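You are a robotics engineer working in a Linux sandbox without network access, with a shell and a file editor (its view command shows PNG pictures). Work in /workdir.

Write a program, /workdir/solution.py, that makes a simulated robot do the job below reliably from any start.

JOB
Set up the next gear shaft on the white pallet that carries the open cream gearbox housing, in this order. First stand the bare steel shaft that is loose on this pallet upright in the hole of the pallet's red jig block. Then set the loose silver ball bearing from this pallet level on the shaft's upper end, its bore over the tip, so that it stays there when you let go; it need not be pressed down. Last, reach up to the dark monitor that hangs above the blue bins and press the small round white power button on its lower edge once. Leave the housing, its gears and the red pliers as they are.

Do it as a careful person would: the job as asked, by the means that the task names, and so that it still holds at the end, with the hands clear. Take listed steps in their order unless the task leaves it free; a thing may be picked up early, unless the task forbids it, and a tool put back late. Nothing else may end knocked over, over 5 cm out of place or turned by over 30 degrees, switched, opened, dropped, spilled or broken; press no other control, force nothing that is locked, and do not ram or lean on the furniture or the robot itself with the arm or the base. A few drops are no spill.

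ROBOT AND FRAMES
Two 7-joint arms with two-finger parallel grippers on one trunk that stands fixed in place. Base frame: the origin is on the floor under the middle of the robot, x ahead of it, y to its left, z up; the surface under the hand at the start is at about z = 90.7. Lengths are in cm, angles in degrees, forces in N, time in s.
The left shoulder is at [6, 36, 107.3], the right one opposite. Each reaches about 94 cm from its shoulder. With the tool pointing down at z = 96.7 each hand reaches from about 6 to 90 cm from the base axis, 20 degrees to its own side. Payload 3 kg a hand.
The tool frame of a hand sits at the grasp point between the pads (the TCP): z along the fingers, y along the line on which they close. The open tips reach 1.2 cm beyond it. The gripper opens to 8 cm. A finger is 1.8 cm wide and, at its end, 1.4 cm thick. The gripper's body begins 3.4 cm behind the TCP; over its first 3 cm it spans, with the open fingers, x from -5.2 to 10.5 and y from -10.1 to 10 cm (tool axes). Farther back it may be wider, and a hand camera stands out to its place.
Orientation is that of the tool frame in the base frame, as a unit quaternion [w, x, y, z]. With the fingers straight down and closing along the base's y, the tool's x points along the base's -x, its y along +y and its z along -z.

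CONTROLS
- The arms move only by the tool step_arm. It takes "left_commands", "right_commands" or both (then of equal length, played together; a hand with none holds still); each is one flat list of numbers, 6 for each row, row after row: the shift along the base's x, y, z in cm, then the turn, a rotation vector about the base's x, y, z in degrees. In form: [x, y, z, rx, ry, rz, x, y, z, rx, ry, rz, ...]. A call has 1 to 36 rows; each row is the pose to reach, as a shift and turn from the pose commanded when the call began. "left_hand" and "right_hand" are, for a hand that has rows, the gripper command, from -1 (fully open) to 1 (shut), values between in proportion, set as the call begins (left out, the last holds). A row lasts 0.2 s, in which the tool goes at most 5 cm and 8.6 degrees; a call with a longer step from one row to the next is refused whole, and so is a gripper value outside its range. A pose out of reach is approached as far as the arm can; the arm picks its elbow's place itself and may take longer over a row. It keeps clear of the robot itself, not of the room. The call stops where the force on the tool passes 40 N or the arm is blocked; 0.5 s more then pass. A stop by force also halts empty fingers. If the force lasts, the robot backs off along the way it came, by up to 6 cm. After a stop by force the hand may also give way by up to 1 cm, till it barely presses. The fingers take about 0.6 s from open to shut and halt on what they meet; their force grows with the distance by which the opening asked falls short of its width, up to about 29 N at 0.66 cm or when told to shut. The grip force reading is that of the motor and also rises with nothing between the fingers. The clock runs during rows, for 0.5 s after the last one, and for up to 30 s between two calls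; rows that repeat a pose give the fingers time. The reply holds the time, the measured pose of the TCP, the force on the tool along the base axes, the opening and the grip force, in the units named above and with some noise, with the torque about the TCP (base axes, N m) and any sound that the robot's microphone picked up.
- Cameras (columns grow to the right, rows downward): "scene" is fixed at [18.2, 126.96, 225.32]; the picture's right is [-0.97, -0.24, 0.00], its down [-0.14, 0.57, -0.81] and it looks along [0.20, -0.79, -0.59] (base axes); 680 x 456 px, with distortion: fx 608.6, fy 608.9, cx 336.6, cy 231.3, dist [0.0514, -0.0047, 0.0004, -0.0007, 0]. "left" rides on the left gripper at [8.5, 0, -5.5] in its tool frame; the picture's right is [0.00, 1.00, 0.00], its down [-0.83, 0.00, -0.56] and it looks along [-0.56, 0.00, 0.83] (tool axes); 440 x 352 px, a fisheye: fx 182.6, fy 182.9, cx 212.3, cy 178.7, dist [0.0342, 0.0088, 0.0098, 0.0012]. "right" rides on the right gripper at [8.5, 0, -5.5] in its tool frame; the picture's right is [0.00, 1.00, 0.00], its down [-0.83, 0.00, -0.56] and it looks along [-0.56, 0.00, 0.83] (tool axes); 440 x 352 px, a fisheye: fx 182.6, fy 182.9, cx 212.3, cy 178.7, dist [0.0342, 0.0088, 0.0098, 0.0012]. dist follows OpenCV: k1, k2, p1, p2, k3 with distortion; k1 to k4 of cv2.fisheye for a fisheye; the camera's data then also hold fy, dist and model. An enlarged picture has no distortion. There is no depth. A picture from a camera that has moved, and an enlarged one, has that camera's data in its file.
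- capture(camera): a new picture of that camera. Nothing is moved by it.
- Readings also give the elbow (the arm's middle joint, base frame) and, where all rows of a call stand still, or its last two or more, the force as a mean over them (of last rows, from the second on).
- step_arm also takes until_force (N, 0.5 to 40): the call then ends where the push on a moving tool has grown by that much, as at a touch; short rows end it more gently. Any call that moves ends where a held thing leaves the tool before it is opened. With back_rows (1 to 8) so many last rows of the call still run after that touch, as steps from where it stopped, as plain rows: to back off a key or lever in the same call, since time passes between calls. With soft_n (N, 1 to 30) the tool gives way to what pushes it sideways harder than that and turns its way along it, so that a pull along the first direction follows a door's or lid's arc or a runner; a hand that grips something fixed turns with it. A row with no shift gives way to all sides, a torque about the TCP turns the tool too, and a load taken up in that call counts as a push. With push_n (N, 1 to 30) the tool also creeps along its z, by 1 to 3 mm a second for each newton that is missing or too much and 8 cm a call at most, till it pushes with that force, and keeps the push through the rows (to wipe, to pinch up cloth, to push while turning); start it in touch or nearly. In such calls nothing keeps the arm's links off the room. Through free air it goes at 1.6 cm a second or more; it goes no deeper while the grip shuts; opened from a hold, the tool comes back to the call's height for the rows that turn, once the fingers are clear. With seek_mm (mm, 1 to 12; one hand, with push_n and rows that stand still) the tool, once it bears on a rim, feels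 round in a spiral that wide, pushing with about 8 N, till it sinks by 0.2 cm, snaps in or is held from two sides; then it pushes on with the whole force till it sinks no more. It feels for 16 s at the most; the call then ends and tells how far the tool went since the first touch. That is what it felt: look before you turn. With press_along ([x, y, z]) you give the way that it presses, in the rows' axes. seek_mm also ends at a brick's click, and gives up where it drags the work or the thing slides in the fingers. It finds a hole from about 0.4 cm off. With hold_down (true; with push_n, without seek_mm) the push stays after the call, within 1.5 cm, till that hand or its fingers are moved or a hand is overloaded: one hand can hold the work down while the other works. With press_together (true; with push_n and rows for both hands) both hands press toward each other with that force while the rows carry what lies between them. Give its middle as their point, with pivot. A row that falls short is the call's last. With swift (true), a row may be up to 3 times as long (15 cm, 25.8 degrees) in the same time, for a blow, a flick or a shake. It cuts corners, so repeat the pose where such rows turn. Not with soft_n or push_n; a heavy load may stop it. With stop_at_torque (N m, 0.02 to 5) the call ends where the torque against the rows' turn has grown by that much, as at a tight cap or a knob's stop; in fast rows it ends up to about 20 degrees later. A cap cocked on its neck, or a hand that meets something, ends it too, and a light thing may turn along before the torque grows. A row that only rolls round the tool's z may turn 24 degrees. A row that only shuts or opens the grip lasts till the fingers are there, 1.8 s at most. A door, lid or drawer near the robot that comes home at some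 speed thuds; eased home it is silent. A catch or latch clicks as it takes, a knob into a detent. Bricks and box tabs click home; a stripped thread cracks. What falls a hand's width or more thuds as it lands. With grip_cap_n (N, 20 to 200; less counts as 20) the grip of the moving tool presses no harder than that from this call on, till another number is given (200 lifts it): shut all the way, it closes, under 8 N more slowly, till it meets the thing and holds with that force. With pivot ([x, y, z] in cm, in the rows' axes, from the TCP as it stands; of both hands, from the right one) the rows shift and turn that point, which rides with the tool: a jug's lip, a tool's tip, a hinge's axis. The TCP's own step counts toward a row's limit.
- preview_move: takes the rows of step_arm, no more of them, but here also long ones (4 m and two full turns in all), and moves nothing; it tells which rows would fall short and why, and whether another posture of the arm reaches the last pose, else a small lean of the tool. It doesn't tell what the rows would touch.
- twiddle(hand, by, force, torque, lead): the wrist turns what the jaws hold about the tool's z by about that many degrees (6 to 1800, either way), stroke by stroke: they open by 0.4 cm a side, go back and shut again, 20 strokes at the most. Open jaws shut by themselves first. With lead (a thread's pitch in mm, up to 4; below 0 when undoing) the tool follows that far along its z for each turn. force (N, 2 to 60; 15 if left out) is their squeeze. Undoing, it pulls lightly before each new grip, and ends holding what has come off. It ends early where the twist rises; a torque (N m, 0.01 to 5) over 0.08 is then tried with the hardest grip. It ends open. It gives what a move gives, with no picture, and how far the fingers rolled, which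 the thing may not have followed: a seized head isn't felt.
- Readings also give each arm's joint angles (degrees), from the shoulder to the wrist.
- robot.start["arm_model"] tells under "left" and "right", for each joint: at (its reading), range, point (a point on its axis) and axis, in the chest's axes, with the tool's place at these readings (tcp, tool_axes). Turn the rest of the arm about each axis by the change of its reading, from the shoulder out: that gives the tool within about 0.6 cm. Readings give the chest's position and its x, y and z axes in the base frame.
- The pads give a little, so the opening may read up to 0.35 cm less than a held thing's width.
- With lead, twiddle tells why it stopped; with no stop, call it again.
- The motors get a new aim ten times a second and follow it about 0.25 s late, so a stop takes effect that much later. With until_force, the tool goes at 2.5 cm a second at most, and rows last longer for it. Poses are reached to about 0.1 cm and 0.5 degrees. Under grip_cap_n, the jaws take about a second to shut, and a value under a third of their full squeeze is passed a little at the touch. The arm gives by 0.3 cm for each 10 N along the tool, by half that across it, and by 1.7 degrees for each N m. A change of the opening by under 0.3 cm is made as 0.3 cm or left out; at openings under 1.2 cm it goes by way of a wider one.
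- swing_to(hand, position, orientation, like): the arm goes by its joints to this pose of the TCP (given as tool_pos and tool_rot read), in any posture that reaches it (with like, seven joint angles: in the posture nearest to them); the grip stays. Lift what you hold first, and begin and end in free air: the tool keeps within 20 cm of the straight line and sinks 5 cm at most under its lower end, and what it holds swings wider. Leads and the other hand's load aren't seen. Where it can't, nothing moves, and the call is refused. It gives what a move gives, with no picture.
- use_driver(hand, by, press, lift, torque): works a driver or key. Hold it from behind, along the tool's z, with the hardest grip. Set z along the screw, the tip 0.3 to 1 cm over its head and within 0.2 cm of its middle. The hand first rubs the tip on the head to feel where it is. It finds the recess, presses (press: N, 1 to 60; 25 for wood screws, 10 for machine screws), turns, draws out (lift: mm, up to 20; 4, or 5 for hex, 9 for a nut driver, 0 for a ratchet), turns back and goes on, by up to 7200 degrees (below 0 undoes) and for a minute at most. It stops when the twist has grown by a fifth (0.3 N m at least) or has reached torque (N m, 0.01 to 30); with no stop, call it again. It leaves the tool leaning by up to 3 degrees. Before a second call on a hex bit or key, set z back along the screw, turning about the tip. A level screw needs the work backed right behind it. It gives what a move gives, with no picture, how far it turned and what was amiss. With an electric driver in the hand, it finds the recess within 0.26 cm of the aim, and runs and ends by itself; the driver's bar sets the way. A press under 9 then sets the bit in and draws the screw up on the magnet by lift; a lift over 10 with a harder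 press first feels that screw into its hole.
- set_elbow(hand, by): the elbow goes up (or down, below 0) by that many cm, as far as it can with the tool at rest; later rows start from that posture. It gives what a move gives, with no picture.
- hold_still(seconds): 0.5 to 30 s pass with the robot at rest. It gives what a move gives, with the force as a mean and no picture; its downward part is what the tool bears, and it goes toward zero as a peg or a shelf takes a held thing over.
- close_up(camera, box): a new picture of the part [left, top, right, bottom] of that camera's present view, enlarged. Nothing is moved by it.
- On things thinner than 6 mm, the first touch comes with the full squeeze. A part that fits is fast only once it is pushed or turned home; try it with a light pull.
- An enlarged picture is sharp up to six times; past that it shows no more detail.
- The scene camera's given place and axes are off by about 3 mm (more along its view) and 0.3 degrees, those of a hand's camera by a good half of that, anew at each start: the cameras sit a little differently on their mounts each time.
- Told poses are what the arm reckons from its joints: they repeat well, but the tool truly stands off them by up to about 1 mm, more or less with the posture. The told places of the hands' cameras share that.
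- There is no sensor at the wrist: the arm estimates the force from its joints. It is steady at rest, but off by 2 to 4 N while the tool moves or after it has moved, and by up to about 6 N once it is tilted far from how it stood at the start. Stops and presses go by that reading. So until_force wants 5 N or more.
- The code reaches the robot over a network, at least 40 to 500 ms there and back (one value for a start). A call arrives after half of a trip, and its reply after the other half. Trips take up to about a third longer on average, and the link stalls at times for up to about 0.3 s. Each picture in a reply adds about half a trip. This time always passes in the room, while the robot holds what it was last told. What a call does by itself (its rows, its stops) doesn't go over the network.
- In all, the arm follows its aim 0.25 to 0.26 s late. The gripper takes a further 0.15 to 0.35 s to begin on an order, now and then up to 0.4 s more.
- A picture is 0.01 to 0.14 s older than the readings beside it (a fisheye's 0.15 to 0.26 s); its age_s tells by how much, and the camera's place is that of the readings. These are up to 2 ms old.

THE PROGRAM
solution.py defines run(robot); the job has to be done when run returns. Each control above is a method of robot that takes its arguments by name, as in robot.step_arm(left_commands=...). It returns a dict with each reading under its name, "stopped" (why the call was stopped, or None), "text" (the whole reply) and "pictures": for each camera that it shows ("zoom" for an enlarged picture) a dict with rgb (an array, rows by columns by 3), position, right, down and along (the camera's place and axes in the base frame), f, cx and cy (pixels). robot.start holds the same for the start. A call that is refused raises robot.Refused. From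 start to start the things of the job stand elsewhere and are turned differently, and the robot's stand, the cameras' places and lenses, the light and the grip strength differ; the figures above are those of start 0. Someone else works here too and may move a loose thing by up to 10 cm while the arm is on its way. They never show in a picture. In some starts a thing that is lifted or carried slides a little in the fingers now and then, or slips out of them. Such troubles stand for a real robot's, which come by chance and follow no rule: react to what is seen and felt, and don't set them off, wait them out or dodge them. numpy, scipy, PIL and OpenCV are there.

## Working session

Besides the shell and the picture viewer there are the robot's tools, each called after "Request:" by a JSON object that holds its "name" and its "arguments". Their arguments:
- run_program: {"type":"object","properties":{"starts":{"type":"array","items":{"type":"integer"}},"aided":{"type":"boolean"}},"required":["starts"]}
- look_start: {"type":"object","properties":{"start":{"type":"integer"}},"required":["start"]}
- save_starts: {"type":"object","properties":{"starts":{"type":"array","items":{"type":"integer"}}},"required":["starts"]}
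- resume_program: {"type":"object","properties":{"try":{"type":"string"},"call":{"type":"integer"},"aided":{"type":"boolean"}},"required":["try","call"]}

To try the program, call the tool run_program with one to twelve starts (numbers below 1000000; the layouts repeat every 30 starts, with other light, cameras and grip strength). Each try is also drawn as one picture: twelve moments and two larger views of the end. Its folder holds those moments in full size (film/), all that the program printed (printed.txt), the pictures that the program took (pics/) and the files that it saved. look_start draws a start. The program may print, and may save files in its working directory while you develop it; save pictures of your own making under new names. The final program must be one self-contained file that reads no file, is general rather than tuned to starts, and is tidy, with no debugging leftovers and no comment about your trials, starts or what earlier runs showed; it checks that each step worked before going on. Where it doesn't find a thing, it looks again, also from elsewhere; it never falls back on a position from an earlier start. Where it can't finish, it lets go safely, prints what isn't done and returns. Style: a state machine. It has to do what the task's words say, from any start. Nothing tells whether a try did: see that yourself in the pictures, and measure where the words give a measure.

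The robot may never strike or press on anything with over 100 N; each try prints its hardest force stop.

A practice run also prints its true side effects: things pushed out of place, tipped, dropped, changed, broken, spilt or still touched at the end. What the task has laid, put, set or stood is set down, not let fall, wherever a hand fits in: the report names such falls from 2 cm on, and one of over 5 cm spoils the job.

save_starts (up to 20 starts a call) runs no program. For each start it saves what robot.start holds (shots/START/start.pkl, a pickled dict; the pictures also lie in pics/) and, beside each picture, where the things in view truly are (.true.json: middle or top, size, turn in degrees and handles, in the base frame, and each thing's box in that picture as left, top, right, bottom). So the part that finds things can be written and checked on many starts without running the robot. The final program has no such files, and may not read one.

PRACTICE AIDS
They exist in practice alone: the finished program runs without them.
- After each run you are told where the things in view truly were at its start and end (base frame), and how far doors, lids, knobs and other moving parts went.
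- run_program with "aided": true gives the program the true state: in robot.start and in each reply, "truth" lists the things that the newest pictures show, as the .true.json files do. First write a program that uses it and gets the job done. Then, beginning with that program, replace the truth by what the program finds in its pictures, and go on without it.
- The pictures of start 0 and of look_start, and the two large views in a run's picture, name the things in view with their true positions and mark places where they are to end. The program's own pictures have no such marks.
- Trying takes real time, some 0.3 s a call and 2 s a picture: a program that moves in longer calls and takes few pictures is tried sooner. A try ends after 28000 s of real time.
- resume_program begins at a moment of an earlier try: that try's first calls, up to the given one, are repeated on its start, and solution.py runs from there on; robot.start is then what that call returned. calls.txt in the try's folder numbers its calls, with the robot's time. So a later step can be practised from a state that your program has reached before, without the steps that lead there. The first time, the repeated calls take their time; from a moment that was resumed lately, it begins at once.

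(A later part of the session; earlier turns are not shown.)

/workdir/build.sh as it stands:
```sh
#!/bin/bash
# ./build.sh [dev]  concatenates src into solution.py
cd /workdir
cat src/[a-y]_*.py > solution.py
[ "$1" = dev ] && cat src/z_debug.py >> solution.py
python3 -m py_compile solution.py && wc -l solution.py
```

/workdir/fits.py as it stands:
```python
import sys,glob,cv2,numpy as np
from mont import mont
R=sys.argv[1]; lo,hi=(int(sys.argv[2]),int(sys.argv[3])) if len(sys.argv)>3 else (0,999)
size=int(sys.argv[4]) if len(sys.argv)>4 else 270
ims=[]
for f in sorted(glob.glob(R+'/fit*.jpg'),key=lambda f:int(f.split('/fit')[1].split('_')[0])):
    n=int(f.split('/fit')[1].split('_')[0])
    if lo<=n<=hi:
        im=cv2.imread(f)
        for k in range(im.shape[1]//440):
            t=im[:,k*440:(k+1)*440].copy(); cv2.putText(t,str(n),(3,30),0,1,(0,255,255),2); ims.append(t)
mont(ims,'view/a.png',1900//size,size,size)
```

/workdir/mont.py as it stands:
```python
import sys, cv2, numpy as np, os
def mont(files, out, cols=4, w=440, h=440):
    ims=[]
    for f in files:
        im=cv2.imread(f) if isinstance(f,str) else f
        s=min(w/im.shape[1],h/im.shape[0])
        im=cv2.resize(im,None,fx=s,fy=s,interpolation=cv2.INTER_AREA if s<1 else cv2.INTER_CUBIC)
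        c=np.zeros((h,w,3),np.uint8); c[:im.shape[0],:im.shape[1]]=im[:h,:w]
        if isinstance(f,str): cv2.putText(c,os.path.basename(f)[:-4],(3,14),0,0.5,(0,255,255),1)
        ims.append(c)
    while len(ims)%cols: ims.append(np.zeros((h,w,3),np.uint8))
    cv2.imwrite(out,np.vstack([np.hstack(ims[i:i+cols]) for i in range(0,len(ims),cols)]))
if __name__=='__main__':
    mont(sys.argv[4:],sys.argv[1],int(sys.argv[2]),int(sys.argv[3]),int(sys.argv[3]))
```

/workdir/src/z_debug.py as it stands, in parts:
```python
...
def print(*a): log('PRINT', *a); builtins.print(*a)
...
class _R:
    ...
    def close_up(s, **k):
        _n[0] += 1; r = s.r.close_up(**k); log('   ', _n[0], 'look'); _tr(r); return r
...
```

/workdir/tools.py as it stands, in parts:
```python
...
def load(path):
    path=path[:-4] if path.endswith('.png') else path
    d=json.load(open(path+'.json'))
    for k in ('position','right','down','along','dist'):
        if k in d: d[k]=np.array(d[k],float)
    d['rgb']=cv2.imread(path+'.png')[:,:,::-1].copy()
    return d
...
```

```bash
cd /workdir && python3 fits.py runs/010_start8 1 13 380; cat runs/010_start4/log.txt | cut -c1-260 | sed -n '22,200p'
```

```text
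    11 t=22.6 r [ 54.38  -0.21 111.2 ] yaw 170 tilt 0.2 open 8.0 F [0.4, 0.7, 0.1]  
    12 look
      fit04 jig_edges 4 (array([57.2 , -1.01, 95.78]), 'lean 0.1') support 0.92 [0.97, 0.95, 0.94, 0.84] (array([-0.16,  0.13, -0.33]), array([-0.16,  0.04, -0.1 ]))
STATE find_part shaft
    13 t=26.6 r [ 53.68   1.85 115.89] yaw 82 tilt 0.1 open 8.0 F [0.9, 0.5, -0.9]  
    14 look
      fit05 shaft_edges 1 (array([ 62.72, -14.38,  92.15]), 'lean 0.4') support 0.71  
    15 t=29.5 r [ 62.67 -15.69 111.2 ] yaw 82 tilt 0.1 open 8.0 F [-0.4, 0.3, -0.5]  
    16 look
    17 t=33.4 r [ 61.46 -14.19 111.21] yaw -8 tilt 0.3 open 8.0 F [0.0, -0.6, -0.3]  
    18 look
      fit06 shaft_edges 2 (array([ 62.69, -14.28,  92.12]), 'lean 0.3') support 0.82 [0.85, 0.78] 
STATE pick_part shaft
  > plan_grasp shaft
  < plan_grasp [ 62.72 -14.3  100.02] yaw 65 tilt 0 load None 0.1s
    19 t=36.6 r [ 61.46 -14.2  111.21] yaw -8 tilt 0.3 open 4.5 F [0.0, -0.5, -0.2]  
    20 t=39.9 r [ 62.72 -14.28 106.55] yaw 65 tilt 0.2 open 4.5 F [0.1, 0.2, -0.5]  
    21 look
      fit07 seated_shaft_edges 1 (array([ 62.7 , -14.33,  92.21]), 'lean 0.3') support 0.88  
    22 t=44.0 r [ 62.77 -14.25 100.04] yaw 65 tilt 0.4 open 4.5 F [0.1, 0.4, -0.6]  
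    23 look
      fit08 seated_shaft_edges 1 (array([ 62.69, -14.34,  92.18]), 'lean 0.2') support 0.85  
    24 t=46.8 r [ 62.76 -14.25 100.04] yaw 65 tilt 0.6 open 2.88 F [0.7, 0.1, 0.0]  
STATE place_part shaft
    25 t=51.1 r [ 57.27  -0.94 106.68] yaw 65 tilt 0.4 open 2.88 F [1.2, 0.1, -3.9]  
    26 look
      TRUTH steel shaft [57.2, -1.1, 104.1] 0
  > measure_load shaft
      fit09 seated_shaft_edges 1 (array([57.22, -1.12, 98.84]), 'lean 0.4') support 0.84  
  < measure_load [57.22 -1.12 98.84] yaw -49 tilt 180 load (array([ 0.22, -0.06,  7.84]), array([-0.  ,  0.01, -1.  ])) 0.0s
      fit10 jig_edges 1 (array([57.2 , -1.03, 95.79]), 'lean 0.1') support 0.92  
    27 t=53.4 r [ 57.25  -0.9  104.09] yaw 65 tilt 0.4 open 2.88 F [-0.1, 0.7, -4.5]  
    28 t=54.7 r [ 57.26  -0.91 104.18] yaw 65 tilt 1.0 open 2.88 F [0.3, 0.0, -3.8]  
    29 t=56.0 r [ 57.27  -0.8  104.12] yaw 65 tilt 0.4 open 2.88 F [-0.1, 0.3, -3.4]  
    30 t=57.5 r [ 57.3   -0.78 103.69] yaw 65 tilt 0.5 open 2.86 F [0.7, 0.2, -3.4] stopped in row 5 (right hand): the force on the tool changed by as much as was asked; the commanded pose now lies on the row's line, as far along as the tool got ["stopped in r
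    31 look
      TRUTH steel shaft [57.2, -1.0, 101.1] 0
  > measure_load shaft
      fit11 seated_shaft_edges 1 (array([57.24, -0.95, 95.84]), 'lean 0.3') support 0.84  
  < measure_load [57.24 -0.95 95.84] yaw 238 tilt 180 load (array([ 0.23, -0.07,  7.85]), array([-0.01,  0.01, -1.  ])) 0.0s
    32 t=59.5 r [ 57.32  -0.95 106.67] yaw 65 tilt 1.0 open 2.86 F [0.1, -0.4, -4.0]  
PRINT Setback in PLACE_PART: the shaft stopped short of its seat
STATE recover shaft
STATE place_part shaft
    33 t=60.8 r [ 57.27  -0.88 106.68] yaw 65 tilt 0.4 open 2.86 F [0.2, -1.1, -3.1]  
    34 look
      TRUTH steel shaft [57.2, -1.1, 104.0] 0
  > measure_load shaft
      fit12 seated_shaft_edges 1 (array([57.21, -1.04, 98.84]), 'lean 0.3') support 0.84  
  < measure_load [57.21 -1.04 98.84] yaw -49 tilt 180 load (array([ 0.21, -0.05,  7.84]), array([-0.  ,  0.01, -1.  ])) 0.0s
      fit13 jig_edges 1 (array([57.19, -1.04, 95.8 ]), 'lean 0.1') support 0.92  
    35 t=63.1 r [ 57.3   -0.9  104.07] yaw 65 tilt 0.9 open 2.86 F [0.2, -0.7, -2.8]  
    36 t=64.4 r [ 57.3   -0.9  104.17] yaw 65 tilt 0.5 open 2.86 F [0.9, 0.7, -3.4]  
    37 t=68.4 r [ 57.28  -0.91 100.82] yaw 65 tilt 0.5 open 2.86 F [0.7, -0.8, -3.0] stopped in row 17 (right hand): the force on the tool changed by as much as was asked; the commanded pose now lies on the row's line, as far along as the tool got ["stopped in
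    38 look
      TRUTH steel shaft [57.2, -1.1, 98.2] 0
      TRUTH near jig's hole [57.2, -1.0, 92.8] None
      TRUTH ball bearing [63.7, 10.1, 92.7] 0
  > measure_load shaft
      fit14 seated_shaft_edges 1 (array([57.22, -1.06, 92.98]), 'lean 0.4') support 0.76  
  < measure_load [57.22 -1.06 92.98] yaw 181 tilt 180 load (array([ 0.21, -0.06,  7.83]), array([-0.01,  0.01, -1.  ])) 0.0s
    39 t=71.1 r [ 57.28  -0.9  100.82] yaw 65 tilt 0.5 open 4.46 F [0.8, -0.8, -0.2]  
    40 t=73.6 r [ 57.26  -0.89 107.32] yaw 65 tilt 0.5 open 4.46 F [0.1, 1.1, -0.5]  
STATE check_part shaft
    41 t=75.1 r [ 56.83  -1.94 111.27] yaw 65 tilt 0.2 open 4.46 F [0.5, 0.4, -0.1]  
    42 look
    43 t=79.0 r [ 58.05  -1.36 111.31] yaw 155 tilt 0.1 open 4.46 F [0.1, 1.3, -0.2]  
    44 look
      fit15 seated_shaft_edges 2 (array([57.21, -1.04, 92.96]), 'lean 0.2') support 0.77 [0.78, 0.77] 
STATE find_part bearing
    45 t=82.6 r [ 53.75   1.88 115.9 ] yaw 82 tilt 0.1 open 4.46 F [0.4, -0.1, 0.0]  
    46 look
      fit16 bearing_edges 1 (array([63.68, 10.16, 92.01]), 'lean 0.1') support 0.61  
    47 t=86.9 r [ 47.32  -8.42 117.08] yaw 0 tilt 0.3 open 4.46 F [0.2, 0.3, -0.3]  
    48 t=89.5 r [ 44.   -38.07 121.29] yaw 0 tilt 0.2 open 4.46 F [-0.4, -0.2, -0.4]  
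    49 t=92.2 l [ 47.37   7.63 117.1 ] yaw -0 tilt 0.1 open 8.0 F [-0.6, -0.5, 0.1]  
  > calibrate bearing
    50 t=94.1 l [ 59.86  -0.6  111.49] yaw 9 tilt 0.3 open 8.0 F [-0.3, -1.2, 0.1]  
    51 look
    52 t=99.0 l [ 56.7    1.79 113.15] yaw -81 tilt 30.1 open 8.0 F [0.1, -0.5, -0.2]  
    53 look
    54 t=101.9 l [ 56.69  -5.97 109.18] yaw -81 tilt 25.1 open 8.0 F [1.3, 0.0, -0.2]  
    55 look
    56 t=106.7 l [ 54.49  -1.47 111.53] yaw -171 tilt 0.1 open 8.0 F [1.0, -0.3, -0.8]  
    57 look
      fit17 filled_jig_edges 4 (array([57.28, -1.09, 95.88]), 'lean 0.2') support 0.96 [0.98, 0.88, 1.0, 0.99] (array([ 0.09,  0.03, -0.47]), array([-0.08, -0.01,  0.06]))
    58 t=108.8 l [ 59.82   9.54 108.67] yaw -171 tilt 0.4 open 8.0 F [0.1, -1.0, 0.5]  
    59 look
    60 t=112.7 l [ 64.34   6.36 108.77] yaw -81 tilt 0.2 open 8.0 F [1.0, -1.0, 0.5]  
    61 look
      fit18 bearing_edges 2 (array([63.8 , 10.  , 92.19]), 'lean 0.6') support 0.78 [0.79, 0.76] 
STATE pick_part bearing
  > plan_grasp bearing
  < plan_grasp [63.79 10.02 93.68] yaw 15 tilt 1 load None 0.6s
    62 t=116.3 l [ 64.33   6.36 108.76] yaw -81 tilt 0.2 open 6.3 F [1.1, -0.7, 0.5]  
    63 t=120.2 l [ 63.8    9.98 100.19] yaw 15 tilt 0.5 open 6.3 F [0.3, -0.5, 1.6]  
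    64 look
      fit19 bearing_edges 1 (array([63.76, 10.04, 92.25]), 'lean 0.8') support 0.87  
    65 t=124.4 l [63.81 10.03 93.63] yaw 15 tilt 0.5 open 6.3 F [-0.7, -0.4, 1.3]  
    66 look
      fit20 bearing_edges 1 (array([63.74, 10.02, 92.26]), 'lean 0.5') support 0.81  
    67 t=127.1 l [63.81 10.02 93.64] yaw 15 tilt 0.5 open 4.62 F [-0.4, -0.6, 1.2]  
STATE place_part bearing
    68 t=132.4 l [ 57.29  -1.06 108.91] yaw 15 tilt 0.1 open 4.62 F [0.4, -0.7, -0.8]  
    69 look
      TRUTH ball bearing [57.2, -1.0, 108.0] 0
  > measure_load bearing
      fit21 bearing_edges 1 (array([ 57.25,  -1.04, 107.53]), 'lean 0.5') support 0.80  
  < measure_load [ 57.25  -1.04 107.53] yaw -225 tilt 180 load (array([0.04, 0.03, 1.38]), array([ 0.  , -0.01, -1.  ])) 0.0s
      fit22 seated_shaft_edges 1 (array([57.31, -1.13, 93.02]), 'lean 0.2') support 0.84  
    70 t=135.0 l [ 57.33  -1.16 105.67] yaw 15 tilt 0.5 open 4.62 F [-1.1, 0.3, -0.5]  
    71 t=137.6 l [ 57.33  -1.09 104.34] yaw 15 tilt 0.6 open 4.62 F [-0.1, 0.1, 1.6] stopped in row 9 (left hand): the force on the tool changed by as much as was asked; the commanded pose now lies on the row's line, as far along as the tool got ["stopped in r
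    72 look
      TRUTH ball bearing [57.3, -1.1, 103.4] 0
  > measure_load bearing
      fit23 bearing_edges 1 (array([ 57.3 ,  -1.11, 102.94]), 'lean 0.1') support 0.80  
  < measure_load [ 57.3   -1.11 102.94] yaw -202 tilt 180 load (array([ 0.02, -0.  ,  1.4 ]), array([ 0.  , -0.01, -1.  ])) 0.0s
    73 t=140.3 l [ 57.33  -1.09 104.34] yaw 15 tilt 0.6 open 6.32 F [-0.1, 0.3, 1.9]  
    74 t=142.8 l [ 57.35  -1.07 110.85] yaw 15 tilt 0.6 open 6.32 F [0.0, 1.3, -1.5]  
STATE check_part bearing
    75 t=144.2 l [ 62.31   0.26 113.27] yaw 15 tilt 0.2 open 6.32 F [-0.3, -0.1, -1.0]  
    76 look
      TRUTH ball bearing [57.2, -1.1, 103.4] 0
    77 t=148.3 l [ 58.65  -6.2  113.32] yaw -75 tilt 0.1 open 6.32 F [0.7, 1.1, 0.6]  
    78 look
      fit24 bearing_edges 2 (array([ 57.35,  -1.15, 102.77]), 'lean 3.1') support 0.75 [0.67, 0.83] 
STATE find_button None
    79 t=152.0 l [ 47.37   7.56 117.2 ] yaw -0 tilt 0.3 open 6.32 F [-0.2, 0.9, -0.6]  
    80 t=154.6 l [ 43.96  38.07 121.27] yaw 0 tilt 0.3 open 6.32 F [1.2, 0.1, -2.5]  
    81 t=157.3 r [ 47.31  -8.34 117.17] yaw 0 tilt 0.2 open 4.46 F [-0.2, -0.9, -0.8]  
    82 t=158.6 r [ 47.39  -8.45 117.25] yaw -0 tilt 0.1 open 4.46 F [0.2, 0.2, -0.1]  
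    83 t=162.2 r [ 54.27  -0.46 139.15] yaw 0 tilt 89.8 open 4.46 F [2.1, 3.3, -1.1]  
    84 look
      TRUTH monitor power button [77.0, -2.7, 146.6] None
      fit25 button_edges 1 (array([ 76.78,  -2.63, 146.68]), 'lean 97.3') support 0.98  
    85 t=166.5 r [ 58.2   -7.63 142.06] yaw 15 tilt 90.2 open 4.46 F [2.4, 2.7, -0.4]  
    86 look
      fit26 button_edges 2 (array([ 76.87,  -2.66, 146.71]), 'lean 99.6') support 0.96 [0.95, 0.96] 
    87 t=169.1 r [ 64.65   1.73 145.36] yaw -20 tilt 89.8 open 4.46 F [1.9, 2.2, 0.6]  
    88 look
      fit27 button_edges 3 (array([ 76.9 ,  -2.65, 146.73]), 'lean 99.5') support 0.92 [0.96, 0.96, 0.85] 
STATE press_button None
    89 t=172.2 r [ 64.64   1.71 145.37] yaw -20 tilt 89.9 open 0.0 F [1.8, 2.0, 0.7]  
    90 t=173.9 r [ 66.99  -1.15 145.01] yaw -9 tilt 99.5 open 0.0 F [1.0, 3.0, -0.5]  
    91 look
    92 t=177.6 r [ 72.74  -2.09 146.07] yaw -9 tilt 99.5 open 0.0 F [1.8, 3.1, 0.8]  
    93 look
      fit28 button_edges 2 (array([ 76.54,  -2.59, 146.45]), 'lean 99.6') support 0.98 [0.99, 0.97] 
    94 t=179.7 r [ 74.66  -2.18 146.08] yaw -12 tilt 99.8 open 0.0 F [1.5, 3.5, -1.1]  
    95 t=180.9 r [ 74.56  -2.21 146.07] yaw -12 tilt 99.4 open 0.0 F [2.1, 3.3, -0.1]  
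    96 t=182.2 r [ 74.58  -2.2  146.16] yaw -12 tilt 100.1 open 0.0 F [1.5, 3.5, 0.2]  
    97 t=185.8 r [ 72.83  -1.99 145.83] yaw -12 tilt 99.6 open 0.0 F [1.9, 3.8, -1.2]  ['a touch in row 8; it went on from row 9', 'heard: click, click']
STATE park None
    98 t=187.4 r [ 67.01  -0.83 144.86] yaw -12 tilt 99.6 open 0.0 F [1.7, 2.5, -0.5]  
    99 t=189.5 r [ 51.39  -8.43 135.07] yaw 0 tilt 79.8 open 0.0 F [2.1, 3.3, -1.6]  
    100 t=192.9 r [ 47.35  -8.36 117.27] yaw -0 tilt 0.1 open 0.0 F [1.1, -1.0, -0.2]  
    101 t=194.2 r [ 47.24  -8.4  117.17] yaw -0 tilt 0.2 open 0.0 F [0.9, 0.5, -0.3]  
    102 t=196.9 r [ 43.99 -38.03 121.23] yaw 0 tilt 0.1 open 0.0 F [0.8, -1.0, -0.5]  
```

View /workdir/view/a.png

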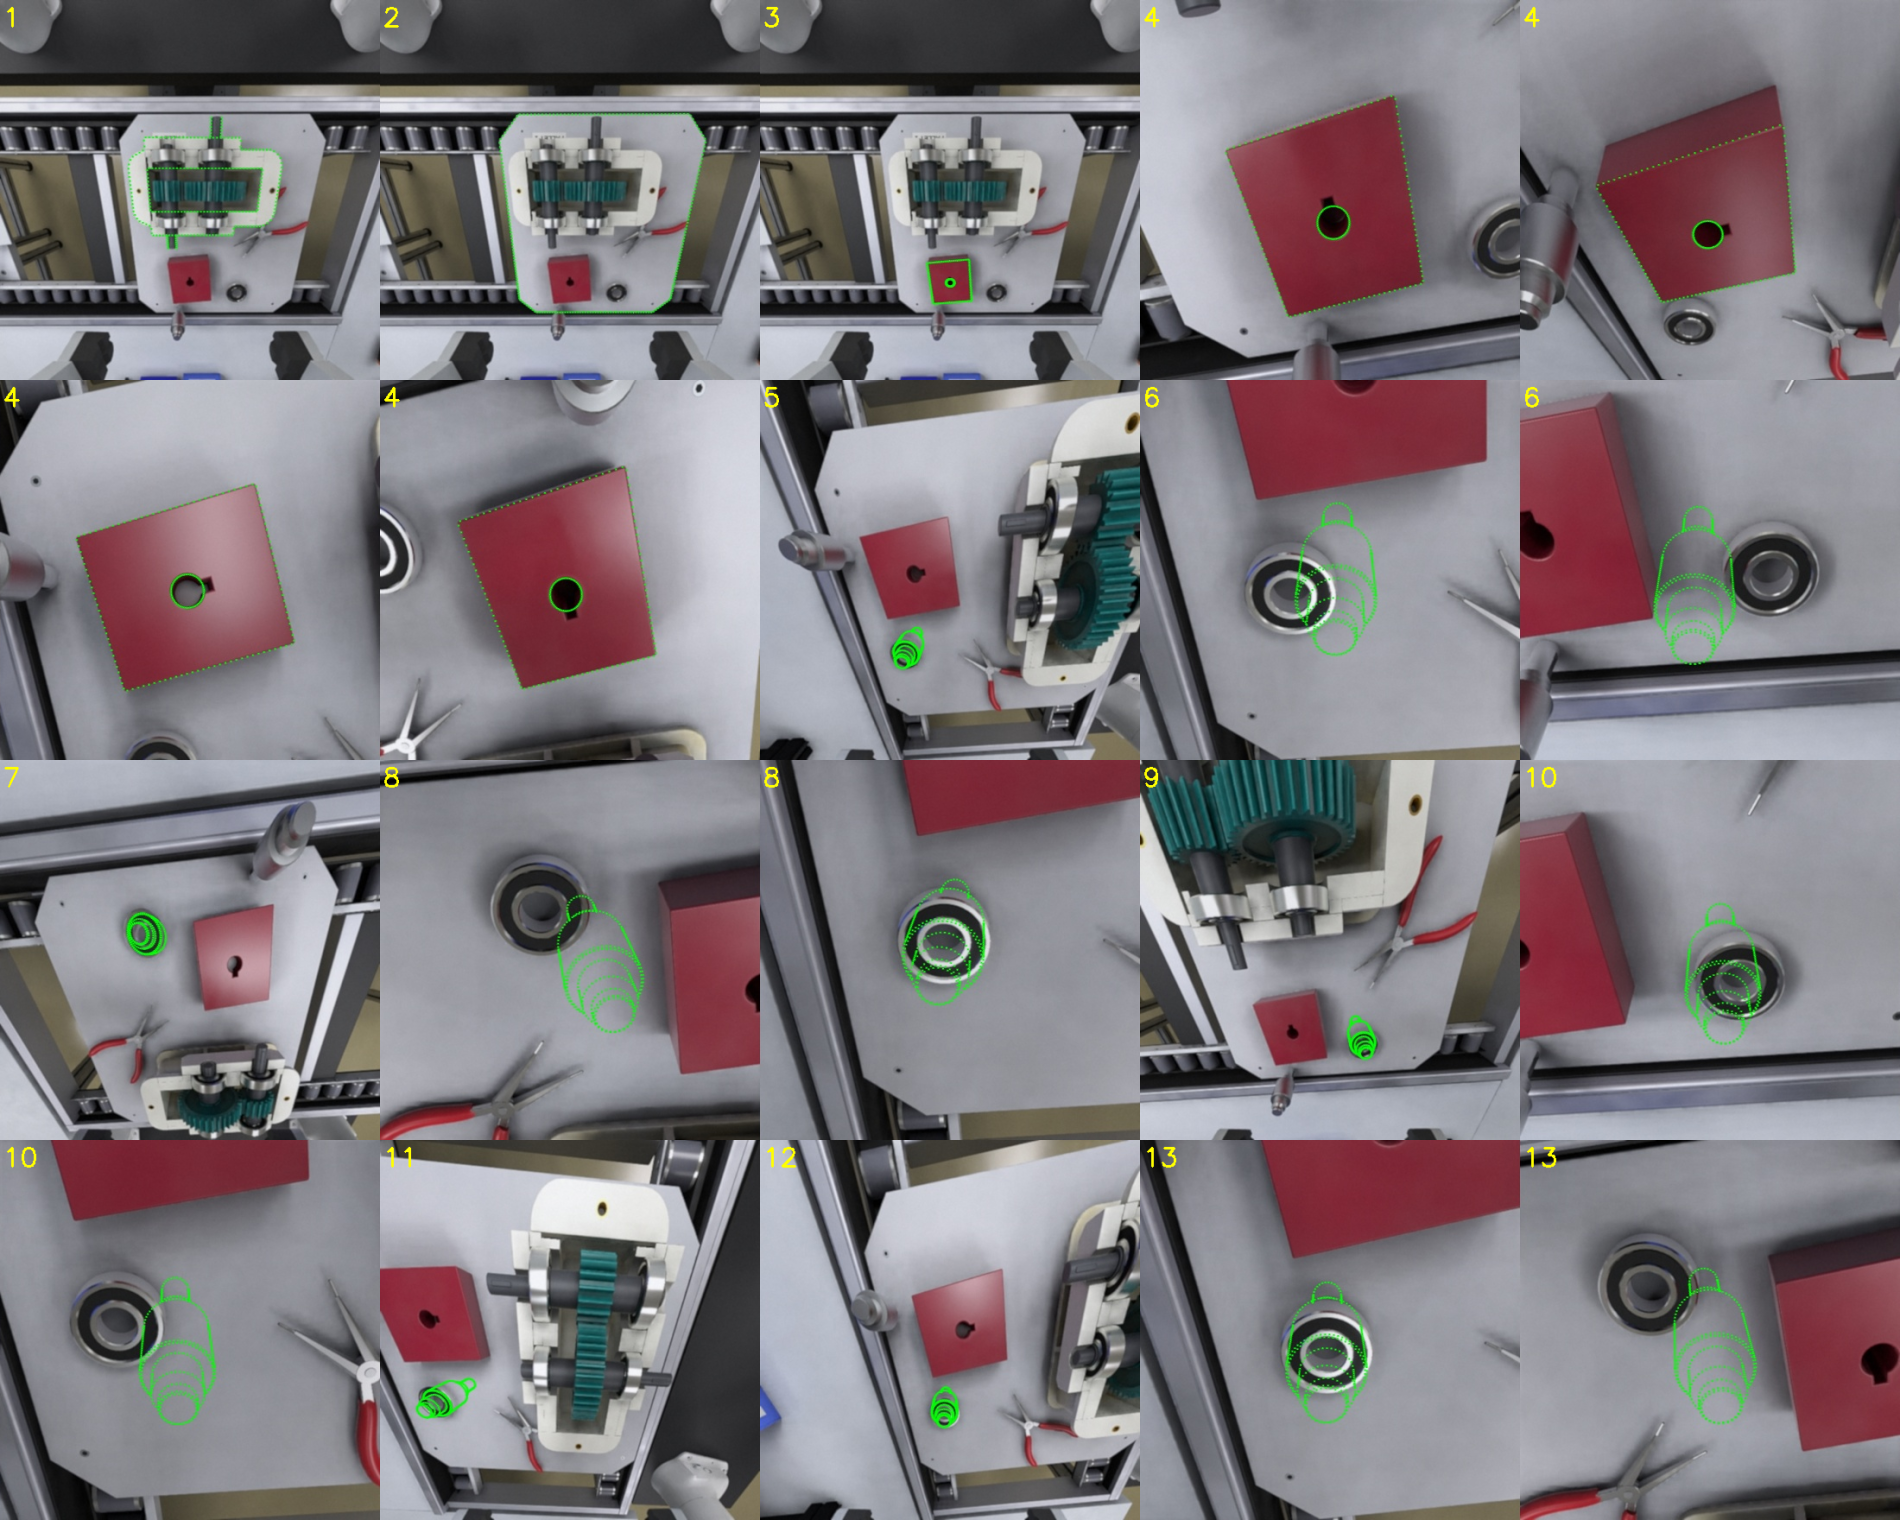

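```bash
cd /workdir && head -c 1500 runs/010_start4/calls.txt; echo; sed -n '25,31p' runs/010_start4/calls.txt | cut -c1-400; ls runs/010_start4 | grep -v fit; ls runs/010_start4/pics | head -5
```

```text
1 2.0 s step_arm
2 4.1 s step_arm
3 7.1 s step_arm
4 7.3 s close_up
5 10.0 s step_arm
6 10.2 s close_up
7 14.9 s step_arm
8 15.1 s close_up
9 17.9 s step_arm
10 18.0 s close_up
11 22.6 s step_arm
12 22.7 s close_up
13 26.6 s step_arm
14 26.7 s close_up
15 29.5 s step_arm
16 29.7 s close_up
17 33.4 s step_arm
18 33.6 s close_up
19 36.6 s step_arm
20 39.9 s step_arm
21 40.1 s close_up
22 44.0 s step_arm
23 44.2 s close_up
24 46.8 s step_arm
25 51.1 s step_arm
26 51.2 s close_up
27 53.4 s step_arm
28 54.7 s step_arm
29 56.0 s step_arm
30 57.5 s step_arm
31 57.7 s close_up
32 59.5 s step_arm
33 60.8 s step_arm
34 60.9 s close_up
35 63.1 s step_arm
36 64.4 s step_arm
37 68.4 s step_arm
38 68.5 s close_up
39 71.1 s step_arm
40 73.6 s step_arm
41 75.1 s step_arm
42 75.2 s close_up
43 79.0 s step_arm
44 79.1 s close_up
45 82.6 s step_arm
46 82.8 s close_up
47 86.9 s step_arm
48 89.5 s step_arm
49 92.2 s step_arm
50 94.1 s step_arm
51 94.2 s close_up
52 99.0 s step_arm
53 99.1 s close_up
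54 101.9 s step_arm
55 102.1 s close_up
56 106.7 s step_arm
57 106.8 s close_up
58 108.8 s step_arm
59 109.0 s close_up
60 112.7 s step_arm
61 113.0 s close_up
62 116.3 s step_arm
63 120.2 s step_arm
64 120.4 s close_up
65 124.4 s step_arm
66 124.5 s close_up
67 127.1 s step_arm
68 132.4 s step_arm
69 132.5 s close_up
70 135.0 s step_arm
71 137.6 s step_arm
72 137.7 s close_up
73 140.3 s step_arm
74 142.8 s step_arm
75 144.2 s step_arm
76 144.5 s close_up
77 148.3 s step_arm
78 148.5 s close_up
79 152
25 51.1 s step_arm
26 51.2 s close_up
27 53.4 s step_arm
28 54.7 s step_arm
29 56.0 s step_arm
30 57.5 s step_arm
31 57.7 s close_up
calls.txt
film
film.png
log.txt
pics
printed.txt
solution.py
000_left.json
000_left.png
000_right.json
000_right.png
000_scene.json
```

```bash
cd /workdir && cat > solution.py <<'EOF'
import numpy as np
from scipy.spatial.transform import Rotation as R
np.set_printoptions(precision=3,suppress=True)
def run(robot):
    f=open('log.txt','w')
    def rd(r):
        w,x,y,z=r['right_tool_rot']; return np.array(r['right_tool_pos']),R.from_quat([x,y,z,w])
    p0,q0=rd(robot.start); c=p0.copy()
    def go(d,n=1,hold=2,**k):
        nonlocal c
        d=np.array(d,float)
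        rows=[list(d*(i+1)/n)+[0,0,0] for i in range(n)]+[list(d)+[0,0,0]]*hold
        r=robot.step_arm(right_commands=[v for row in rows for v in row],**k); c=c+d
        p,q=rd(r); print(d,k,'err',p-c,(q*q0.inv()).as_rotvec(degrees=True),r['right_tool_rot'],r['stopped'],file=f,flush=True)
    def still():
        r=robot.hold_still(seconds=0.5); p,q=rd(r); print('still','err',p-c,(q*q0.inv()).as_rotvec(degrees=True),file=f,flush=True)
    go([0,20,-15],8); still(); still()
    for _ in range(3): go([0,0,0])
    for _ in range(4): go([0.05,0,0])
    for _ in range(4): go([0,0.1,0])
    for _ in range(3): go([0,0,-1],2)
    still()
    for _ in range(3): go([0,0,-1],4,until_force=7)
    for _ in range(3): go([0,0.05,0],1,until_force=7)
    for _ in range(3): go([0,0,0],1,until_force=7)
    go([0,0,1],3,hold=8);go([0,0,-1],3,hold=8);go([0,0,1],3,hold=8)
    for _ in range(3):
        r=robot.close_up(camera='right',box=[100,100,200,200]); z=r['pictures']['zoom']; print(z['position'],z['along'],r.get('right_tool_pos'),file=f)
EOF
```

```text
(no output)
```

Request:
{"name": "run_program", "arguments": {"starts": [4], "aided": true}}

```text
start 4: the program ran to its end; ended at 47 s after 33 calls; force stops 0; side effects: none; picture: runs/011_start4/film.png
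truly, at the start (base frame, cm): steel shaft middle [62.7, -14.4, 97.4], turned 149.0 degrees; near jig's hole top [57.2, -1.1, 92.8], turned 180.0 degrees; ball bearing middle [63.7, 10.0, 92.7], turned -164.0 degrees; mouth of the shaft's upper journal top [62.7, -14.4, 101.9], turned 149.0 degrees; oil bottle cap middle [83.2, -27.2, 130.2], turned -180.0 degrees; oil bottle middle [83.2, -27.2, 126.3], turned -180.0 degrees; thumb screw middle [61.5, 59.3, 100.8], turned 180.0 degrees; green acknowledge button middle [88.5, 26.4, 111.1], slid to -0.0 (shut 0.0, open 0.3); parts bin middle [94.4, -41.0, 129.4], turned -180.0 degrees; parts bin middle [91.9, -16.5, 129.4], turned 180.0 degrees; cross screwdriver middle [72.0, 43.0, 93.5], turned -172.0 degrees; track roller middle [63.6, -34.6, 88.0], turned to 0.0 degrees (shut 0.0, open 360.0); track roller middle [63.6, -39.2, 88.0], turned to 0.0 degrees (shut 0.0, open 360.0); track roller middle [63.6, -30.1, 88.0], turned to 0.0 degrees (shut 0.0, open 360.0); gearbox cover middle [61.5, 69.1, 102.9], turned 180.0 degrees; track roller middle [63.6, -43.7, 88.0], turned to 0.0 degrees (shut 0.0, open 360.0)
truly, at the end (base frame, cm): steel shaft middle [62.7, -14.4, 97.4], turned 149.0 degrees; near jig's hole top [57.2, -1.1, 92.8], turned 180.0 degrees; ball bearing middle [63.7, 10.0, 92.7], turned -164.0 degrees; mouth of the shaft's upper journal top [62.7, -14.4, 101.9], turned 149.0 degrees; input shaft middle [39.9, -9.3, 99.8], turned to -0.0 degrees (shut 0.0, open 360.0); small gear assembly middle [39.5, -9.3, 99.8], turned -180.0 degrees; shaft jig middle [57.2, -1.1, 93.8], turned 180.0 degrees; track roller middle [63.6, -21.0, 88.0], turned to 0.0 degrees (shut 0.0, open 360.0); large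 gear assembly middle [39.5, -2.7, 99.8], turned -180.0 degrees; output shaft middle [39.4, -2.7, 99.8], turned to 0.0 degrees (shut 0.0, open 360.0); track roller middle [63.6, -25.5, 88.0], turned to 0.0 degrees (shut 0.0, open 360.0); gearbox housing middle [39.5, -4.0, 95.9], turned 180.0 degrees; workpiece pallet middle [47.3, -0.8, 90.7], turned 180.0 degrees; track roller middle [63.6, -30.1, 88.0], turned to 0.0 degrees (shut 0.0, open 360.0); track roller middle [63.6, -34.6, 88.0], turned to 0.0 degrees (shut 0.0, open 360.0); oil bottle middle [83.2, -27.2, 126.3], turned -180.0 degrees
truly, parts that move: green acknowledge button slides from 0 (shut) to 3 (open) mm: -0 at the start, -0 to -0 on the way, -0 at the end; track roller turns from 0 (shut) to 360 (open) degrees: 0 at the start, 0 to 0 on the way, 0 at the end; track roller turns from 0 (shut) to 360 (open) degrees: 0 at the start, 0 to 0 on the way, 0 at the end; track roller turns from 0 (shut) to 360 (open) degrees: 0 at the start, 0 to 0 on the way, 0 at the end; track roller turns from 0 (shut) to 360 (open) degrees: 0 at the start, 0 to 0 on the way, 0 at the end; input shaft turns from 0 (shut) to 360 (open) degrees: -0 at the start, -0 to -0 on the way, -0 at the end; output shaft turns from 0 (shut) to 360 (open) degrees: 0 at the start, 0 to 0 on the way, 0 at the end; track roller turns from 0 (shut) to 360 (open) degrees: -0 at the start, -0 to -0 on the way, -0 at the end
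```

```bash
cd /workdir && cat runs/011_start4/log.txt; ./build.sh dev
```

```text
[  0.  20. -15.] {} err [-0.01 -0.02 -0.02] [0. 0. 0.] [0.0, 0.0, 1.0, 0.0] None
still err [-0.01 -0.03 -0.01] [0. 0. 0.]
still err [-0.01 -0.03 -0.02] [0. 0. 0.]
[0. 0. 0.] {} err [-0.01 -0.03 -0.02] [0. 0. 0.] [0.0, 0.0, 1.0, 0.0] None
[0. 0. 0.] {} err [-0.01 -0.03 -0.02] [0. 0. 0.] [0.0, 0.0, 1.0, 0.0] None
[0. 0. 0.] {} err [-0.01 -0.03 -0.02] [0. 0. 0.] [0.0, 0.0, 1.0, 0.0] None
[0.05 0.   0.  ] {} err [-0.06 -0.03 -0.02] [0. 0. 0.] [0.0, 0.0, 1.0, 0.0] None
[0.05 0.   0.  ] {} err [-0.02  0.02 -0.02] [0. 0. 0.] [0.0, 0.0, 1.0, 0.0] None
[0.05 0.   0.  ] {} err [-0.07  0.02 -0.01] [0. 0. 0.] [0.0, 0.0, 1.0, 0.0] None
[0.05 0.   0.  ] {} err [ 0.02 -0.05 -0.01] [0. 0. 0.] [0.0, 0.0, 1.0, 0.0] None
[0.  0.1 0. ] {} err [-0.03 -0.04  0.  ] [0. 0. 0.] [0.0, 0.0, 1.0, 0.0] None
[0.  0.1 0. ] {} err [ 0.03 -0.   -0.02] [0. 0. 0.] [0.0, 0.0, 1.0, 0.0] None
[0.  0.1 0. ] {} err [-0.04 -0.01 -0.02] [0. 0. 0.] [0.0, 0.0, 1.0, 0.0] None
[0.  0.1 0. ] {} err [ 0.    0.04 -0.02] [0. 0. 0.] [0.0, 0.0, 1.0, 0.0] None
[ 0.  0. -1.] {} err [0.01 0.03 0.01] [0. 0. 0.] [0.0, 0.0, 1.0, 0.0] None
[ 0.  0. -1.] {} err [-0.03 -0.    0.02] [0. 0. 0.] [0.0, 0.0, 1.0, 0.0] None
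[ 0.  0. -1.] {} err [-0.02  0.02  0.04] [0. 0. 0.] [0.0, 0.0, 1.0, 0.0] None
still err [-0.02  0.02  0.05] [0. 0. 0.]
[ 0.  0. -1.] {'until_force': 7} err [-0.04  0.02  0.06] [0. 0. 0.] [0.0, 0.0, 1.0, 0.0] None
[ 0.  0. -1.] {'until_force': 7} err [-0.04  0.02  0.04] [0. 0. 0.] [0.0, 0.0, 1.0, 0.0] None
[ 0.  0. -1.] {'until_force': 7} err [-0.05  0.02  0.04] [0. 0. 0.] [0.0, 0.0, 1.0, 0.0] None
[0.   0.05 0.  ] {'until_force': 7} err [-0.05 -0.02  0.05] [0. 0. 0.] [0.0, 0.0, 1.0, 0.0] None
[0.   0.05 0.  ] {'until_force': 7} err [-0.01 -0.   -0.07] [0. 0. 0.] [0.0, 0.0, 1.0, 0.0] None
[0.   0.05 0.  ] {'until_force': 7} err [-0.02 -0.06 -0.06] [0. 0. 0.] [0.0, 0.0, 1.0, 0.0] None
[0. 0. 0.] {'until_force': 7} err [-0.02 -0.06 -0.06] [0. 0. 0.] [0.0, 0.0, 1.0, 0.0] None
[0. 0. 0.] {'until_force': 7} err [-0.02 -0.06 -0.06] [0. 0. 0.] [0.0, 0.0, 1.0, 0.0] None
[0. 0. 0.] {'until_force': 7} err [-0.02 -0.06 -0.06] [0. 0. 0.] [0.0, 0.0, 1.0, 0.0] None
[0. 0. 1.] {} err [-0.04 -0.    0.05] [0. 0. 0.] [0.0, 0.0, 1.0, 0.0] None
[ 0.  0. -1.] {} err [-0.02  0.01  0.06] [0. 0. 0.] [0.0, 0.0, 1.0, 0.0] None
[0. 0. 1.] {} err [0.   0.03 0.03] [0. 0. 0.] [0.0, 0.0, 1.0, 0.0] None
[ 49.02 -15.38 116.16] [ 0.563  0.002 -0.827] None
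[ 49.02 -15.38 116.16] [ 0.563  0.002 -0.827] None
[ 49.02 -15.38 116.16] [ 0.563  0.002 -0.827] None
1145 solution.py
```

```bash
cd /workdir && python3 -c "
import pickle,glob
for s in range(0,30,2):
    try: d=pickle.load(open(f'shots/{s}/start.pkl','rb'))
    except Exception as e: print(s,e); continue
    print(s,d['left_tool_rot'],d['right_tool_rot'],d['left_tool_pos'],d['pictures']['left']['along'],d['pictures']['left']['right'],d['pictures']['left']['position'])
print(d.keys()); print(d['text'][:1500]); print(d['arm_model']['left'])
"; cat runs/010_start4/pics/031*.json runs/010_start4/pics/01[0-2]*.json | head -c 1500; ls runs/010_start4/pics | tr '\n' ' '
```

```text
0 [0.0, 0.0, 1.0, 0.0] [0.0, 0.0, 1.0, 0.0] [57.33, 35.98, 130.64] [ 5.629e-01 -5.000e-04 -8.266e-01] [-4.e-04  1.e+00 -8.e-04] [ 48.85  36.   136.17]
2 [0.0, 0.0, 1.0, 0.0] [0.0, 0.001, 1.0, 0.0] [57.28, 35.99, 130.66] [ 0.5625  0.     -0.8268] [5.e-04 1.e+00 4.e-04] [ 48.81  36.04 136.21]
4 [0.001, 0.001, 1.0, 0.0] [0.0, 0.0, 1.0, 0.0] [57.32, 35.95, 130.71] [ 5.640e-01 -1.000e-04 -8.258e-01] [0.0019 1.     0.0011] [ 48.86  35.95 136.21]
6 [0.0, 0.0, 1.0, 0.0] [0.001, 0.0, 1.0, 0.0] [57.31, 35.95, 130.61] [ 5.629e-01 -6.000e-04 -8.265e-01] [-0.e+00  1.e+00 -8.e-04] [ 48.88  35.99 136.2 ]
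8 [0.0, 0.0, 1.0, 0.0] [0.0, 0.0, 1.0, 0.0] [57.32, 36.02, 130.6] [ 5.601e-01  8.000e-04 -8.284e-01] [1.e-04 1.e+00 1.e-03] [ 48.87  35.99 136.16]
10 [0.002, -0.001, 1.0, 0.0] [0.0, 0.0, 1.0, 0.0] [57.37, 35.97, 130.66] [ 0.5652  0.0016 -0.8249] [-4.0e-04  1.0e+00  1.6e-03] [ 48.83  35.96 136.18]
12 [0.0, 0.0, 1.0, 0.0] [0.0, 0.0, 1.0, 0.0] [57.31, 36.01, 130.64] [ 0.5625 -0.0011 -0.8268] [1.9e-03 1.0e+00 1.0e-04] [ 48.83  36.07 136.2 ]
14 [0.001, 0.001, 1.0, -0.001] [0.0, 0.0, 1.0, 0.0] [57.3, 35.96, 130.71] [ 0.5647 -0.0018 -0.8252] [ 8.0e-04  1.0e+00 -1.8e-03] [ 48.76  35.95 136.22]
16 [0.0, 0.0, 1.0, 0.0] [0.001, 0.001, 1.0, 0.0] [57.29, 36.01, 130.67] [ 0.5632 -0.002  -0.8264] [ 0.0012  1.     -0.0016] [ 48.77  36.05 136.21]
18 [0.0, 0.0, 1.0, 0.0] [0.0, 0.0, 1.0, 0.0] [57.31, 36.02, 130.62] [ 0.5622 -0.0015 -0.8269] [ 2.0e-04  1.0e+00 -1.7e-03] [ 48.75  35.99 136.17]
20 [0.0, 0.001, 1.0, 0.0] [0.001, 0.0, 1.0, 0.0] [57.33, 35.92, 130.65] [ 0.5631 -0.0015 -0.8264] [0.0026 1.     0.    ] [ 48.77  35.98 136.19]
22 [0.0, -0.001, 1.0, 0.0] [0.0, 0.0, 1.0, 0.0] [57.32, 36.05, 130.62] [ 0.5626  0.0024 -0.8266] [-0.0015  1.      0.0019] [ 48.73  36.06 136.19]
24 [0.0, 0.0, 1.0, 0.0] [0.0, 0.0, 1.0, 0.0] [57.33, 35.95, 130.58] [ 0.5625  0.0015 -0.8268] [-5.0e-04  1.0e+00  1.5e-03] [ 48.79  35.97 136.14]
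26 [0.0, 0.0, 1.0, 0.0] [-0.001, 0.001, 1.0, 0.001] [57.31, 36.0, 130.6] [ 5.612e-01 -2.000e-04 -8.277e-01] [-1.e-04  1.e+00 -3.e-04] [ 48.84  35.99 136.15]
28 [0.0, 0.0, 1.0, 0.0] [0.0, 0.0, 1.0, 0.0] [57.34, 35.97, 130.59] [ 5.617e-01  5.000e-04 -8.273e-01] [0.001  1.     0.0013] [ 48.79  36.01 136.12]
dict_keys(['stopped', 'text', 'clock', 'left_tool_pos', 'left_tool_rot', 'left_contact_force', 'left_moment', 'left_opening', 'left_gripper_force', 'left_joint angles', 'left_elbow', 'right_tool_pos', 'right_tool_rot', 'right_contact_force', 'right_moment', 'right_opening', 'right_gripper_force', 'right_joint angles', 'right_elbow', 'chest position', 'chest axes', 'pictures', 'arm_model'])
clock: 0.0
left_tool_pos: [57.34, 35.97, 130.59]
left_tool_rot: [0.0, 0.0, 1.0, 0.0]
left_contact_force: [0.0, 0.0, 0.0]
left_moment: [0.0, 0.0, 0.0]
left_opening: 8.0
left_gripper_force: 0.1
left_joint angles: [0.7, -5.7, -0.7, 90.5, -0.1, 95.3, 0.0]
left_elbow: [11.08, 36.0, 139.61]
right_tool_pos: [57.33, -36.0, 130.66]
right_tool_rot: [0.0, 0.0, 1.0, 0.0]
right_contact_force: [0.0, 0.0, 0.0]
right_moment: [0.0, 0.0, 0.0]
right_opening: 8.0
right_gripper_force: 0.0
right_joint angles: [3.8, -5.8, -3.5, 90.5, -0.4, 95.3, 0.3]
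right_elbow: [11.02, -36.2, 139.61]
chest position: [0.01, 0.01, 107.3]
chest axes: [[1.0, 0.0, 0.0], [0.0, 1.0, 0.0], [0.0, 0.0, 1.0]]
{'at': [0.73, -5.73, -0.65, 90.46, -0.07, 95.3, 0.03], 'range': [[-164.0, 164.0], [-99.0, 99.0], [-164.0, 164.0], [6.0, 174.0], [-164.0, 164.0], [-33.0, 179.0], [-209.0, 119.0]], 'point': [[6.0, 36.0, 0.0], [6.0, 36.0, 0.0], [2.85, 36.04, 31.44], [11.06, 36.03, 32.27], [48.54, 35.99, 44.01], [48.54, 35.99, 44.01], [57.33, 35.98, 33.3]], 'axis': [[0.0, 0.0, -1.0], [0.0127, 0.9999, 0.0], [0.0998, -0.0013, -0.995], [0.0014, 1.0, -0.0011], [-0.9958, 0.0013, -0.0918], [0.0013, 1.0, 0.0001], [0.0005, -0.0001, 1.0]], 'slides': [False, False, False, False, False, False, False], 'tcp': [57.33, 35.98, 23.3], 'tool_axes': [[-1.0, 0.0007, 0.0005], [0.0007, 1.0, 0.0001], [-0.0005, 0.0001, -1.0]]}
{"position": [54.87, -13.41, 113.25], "right": [-0.983, 0.1832, -0.0019], "down": [0.0776, 0.4254, 0.9017], "along": [0.166, 0.8863, -0.4325], "f": 398.3, "cx": 220.9, "cy": 489.4, "age_s": 0.183}{"position": [56.93, -0.18, 117.33], "right": [-0.9837, 0.1797, -0.0008], "down": [0.1772, 0.971, 0.1609], "along": [0.0296, 0.158, -0.987], "f": 484.5, "cx": 231.0, "cy": 329.7, "age_s": 0.197}000_left.json 000_left.png 000_right.json 000_right.png 000_scene.json 000_scene.png 005_zoom.json 005_zoom.png 007_zoom.json 007_zoom.png 010_zoom.json 010_zoom.png 012_zoom.json 012_zoom.png 015_zoom.json 015_zoom.png 017_zoom.json 017_zoom.png 020_zoom.json 020_zoom.png 022_zoom.json 022_zoom.png 026_zoom.json 026_zoom.png 029_zoom.json 029_zoom.png 033_zoom.json 033_zoom.png 039_zoom.json 039_zoom.png 042_zoom.json 042_zoom.png 048_zoom.json 048_zoom.png 053_zoom.json 053_zoom.png 056_zoom.json 056_zoom.png 058_zoom.json 058_zoom.png 065_zoom.json 065_zoom.png 068_zoom.json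 068_zoom.png 070_zoom.json 070_zoom.png 073_zoom.json 073_zoom.png 075_zoom.json 075_zoom.png 078_zoom.json 078_zoom.png 082_zoom.json 082_zoom.png 084_zoom.json 084_zoom.png 088_zoom.json 088_zoom.png 092_zoom.json 092_zoom.png 097_zoom.json 097_zoom.png 099_zoom.json 099_zoom.png 107_zoom.json 107_zoom.png 109_zoom.json 109_zoom.png 111_zoom.json 111_zoom.png 115_zoom.json 115_zoom.png 117_zoom.json 117_zoom.png cat: 'runs/010_start4/pics/031*.json': No such file or directory
```

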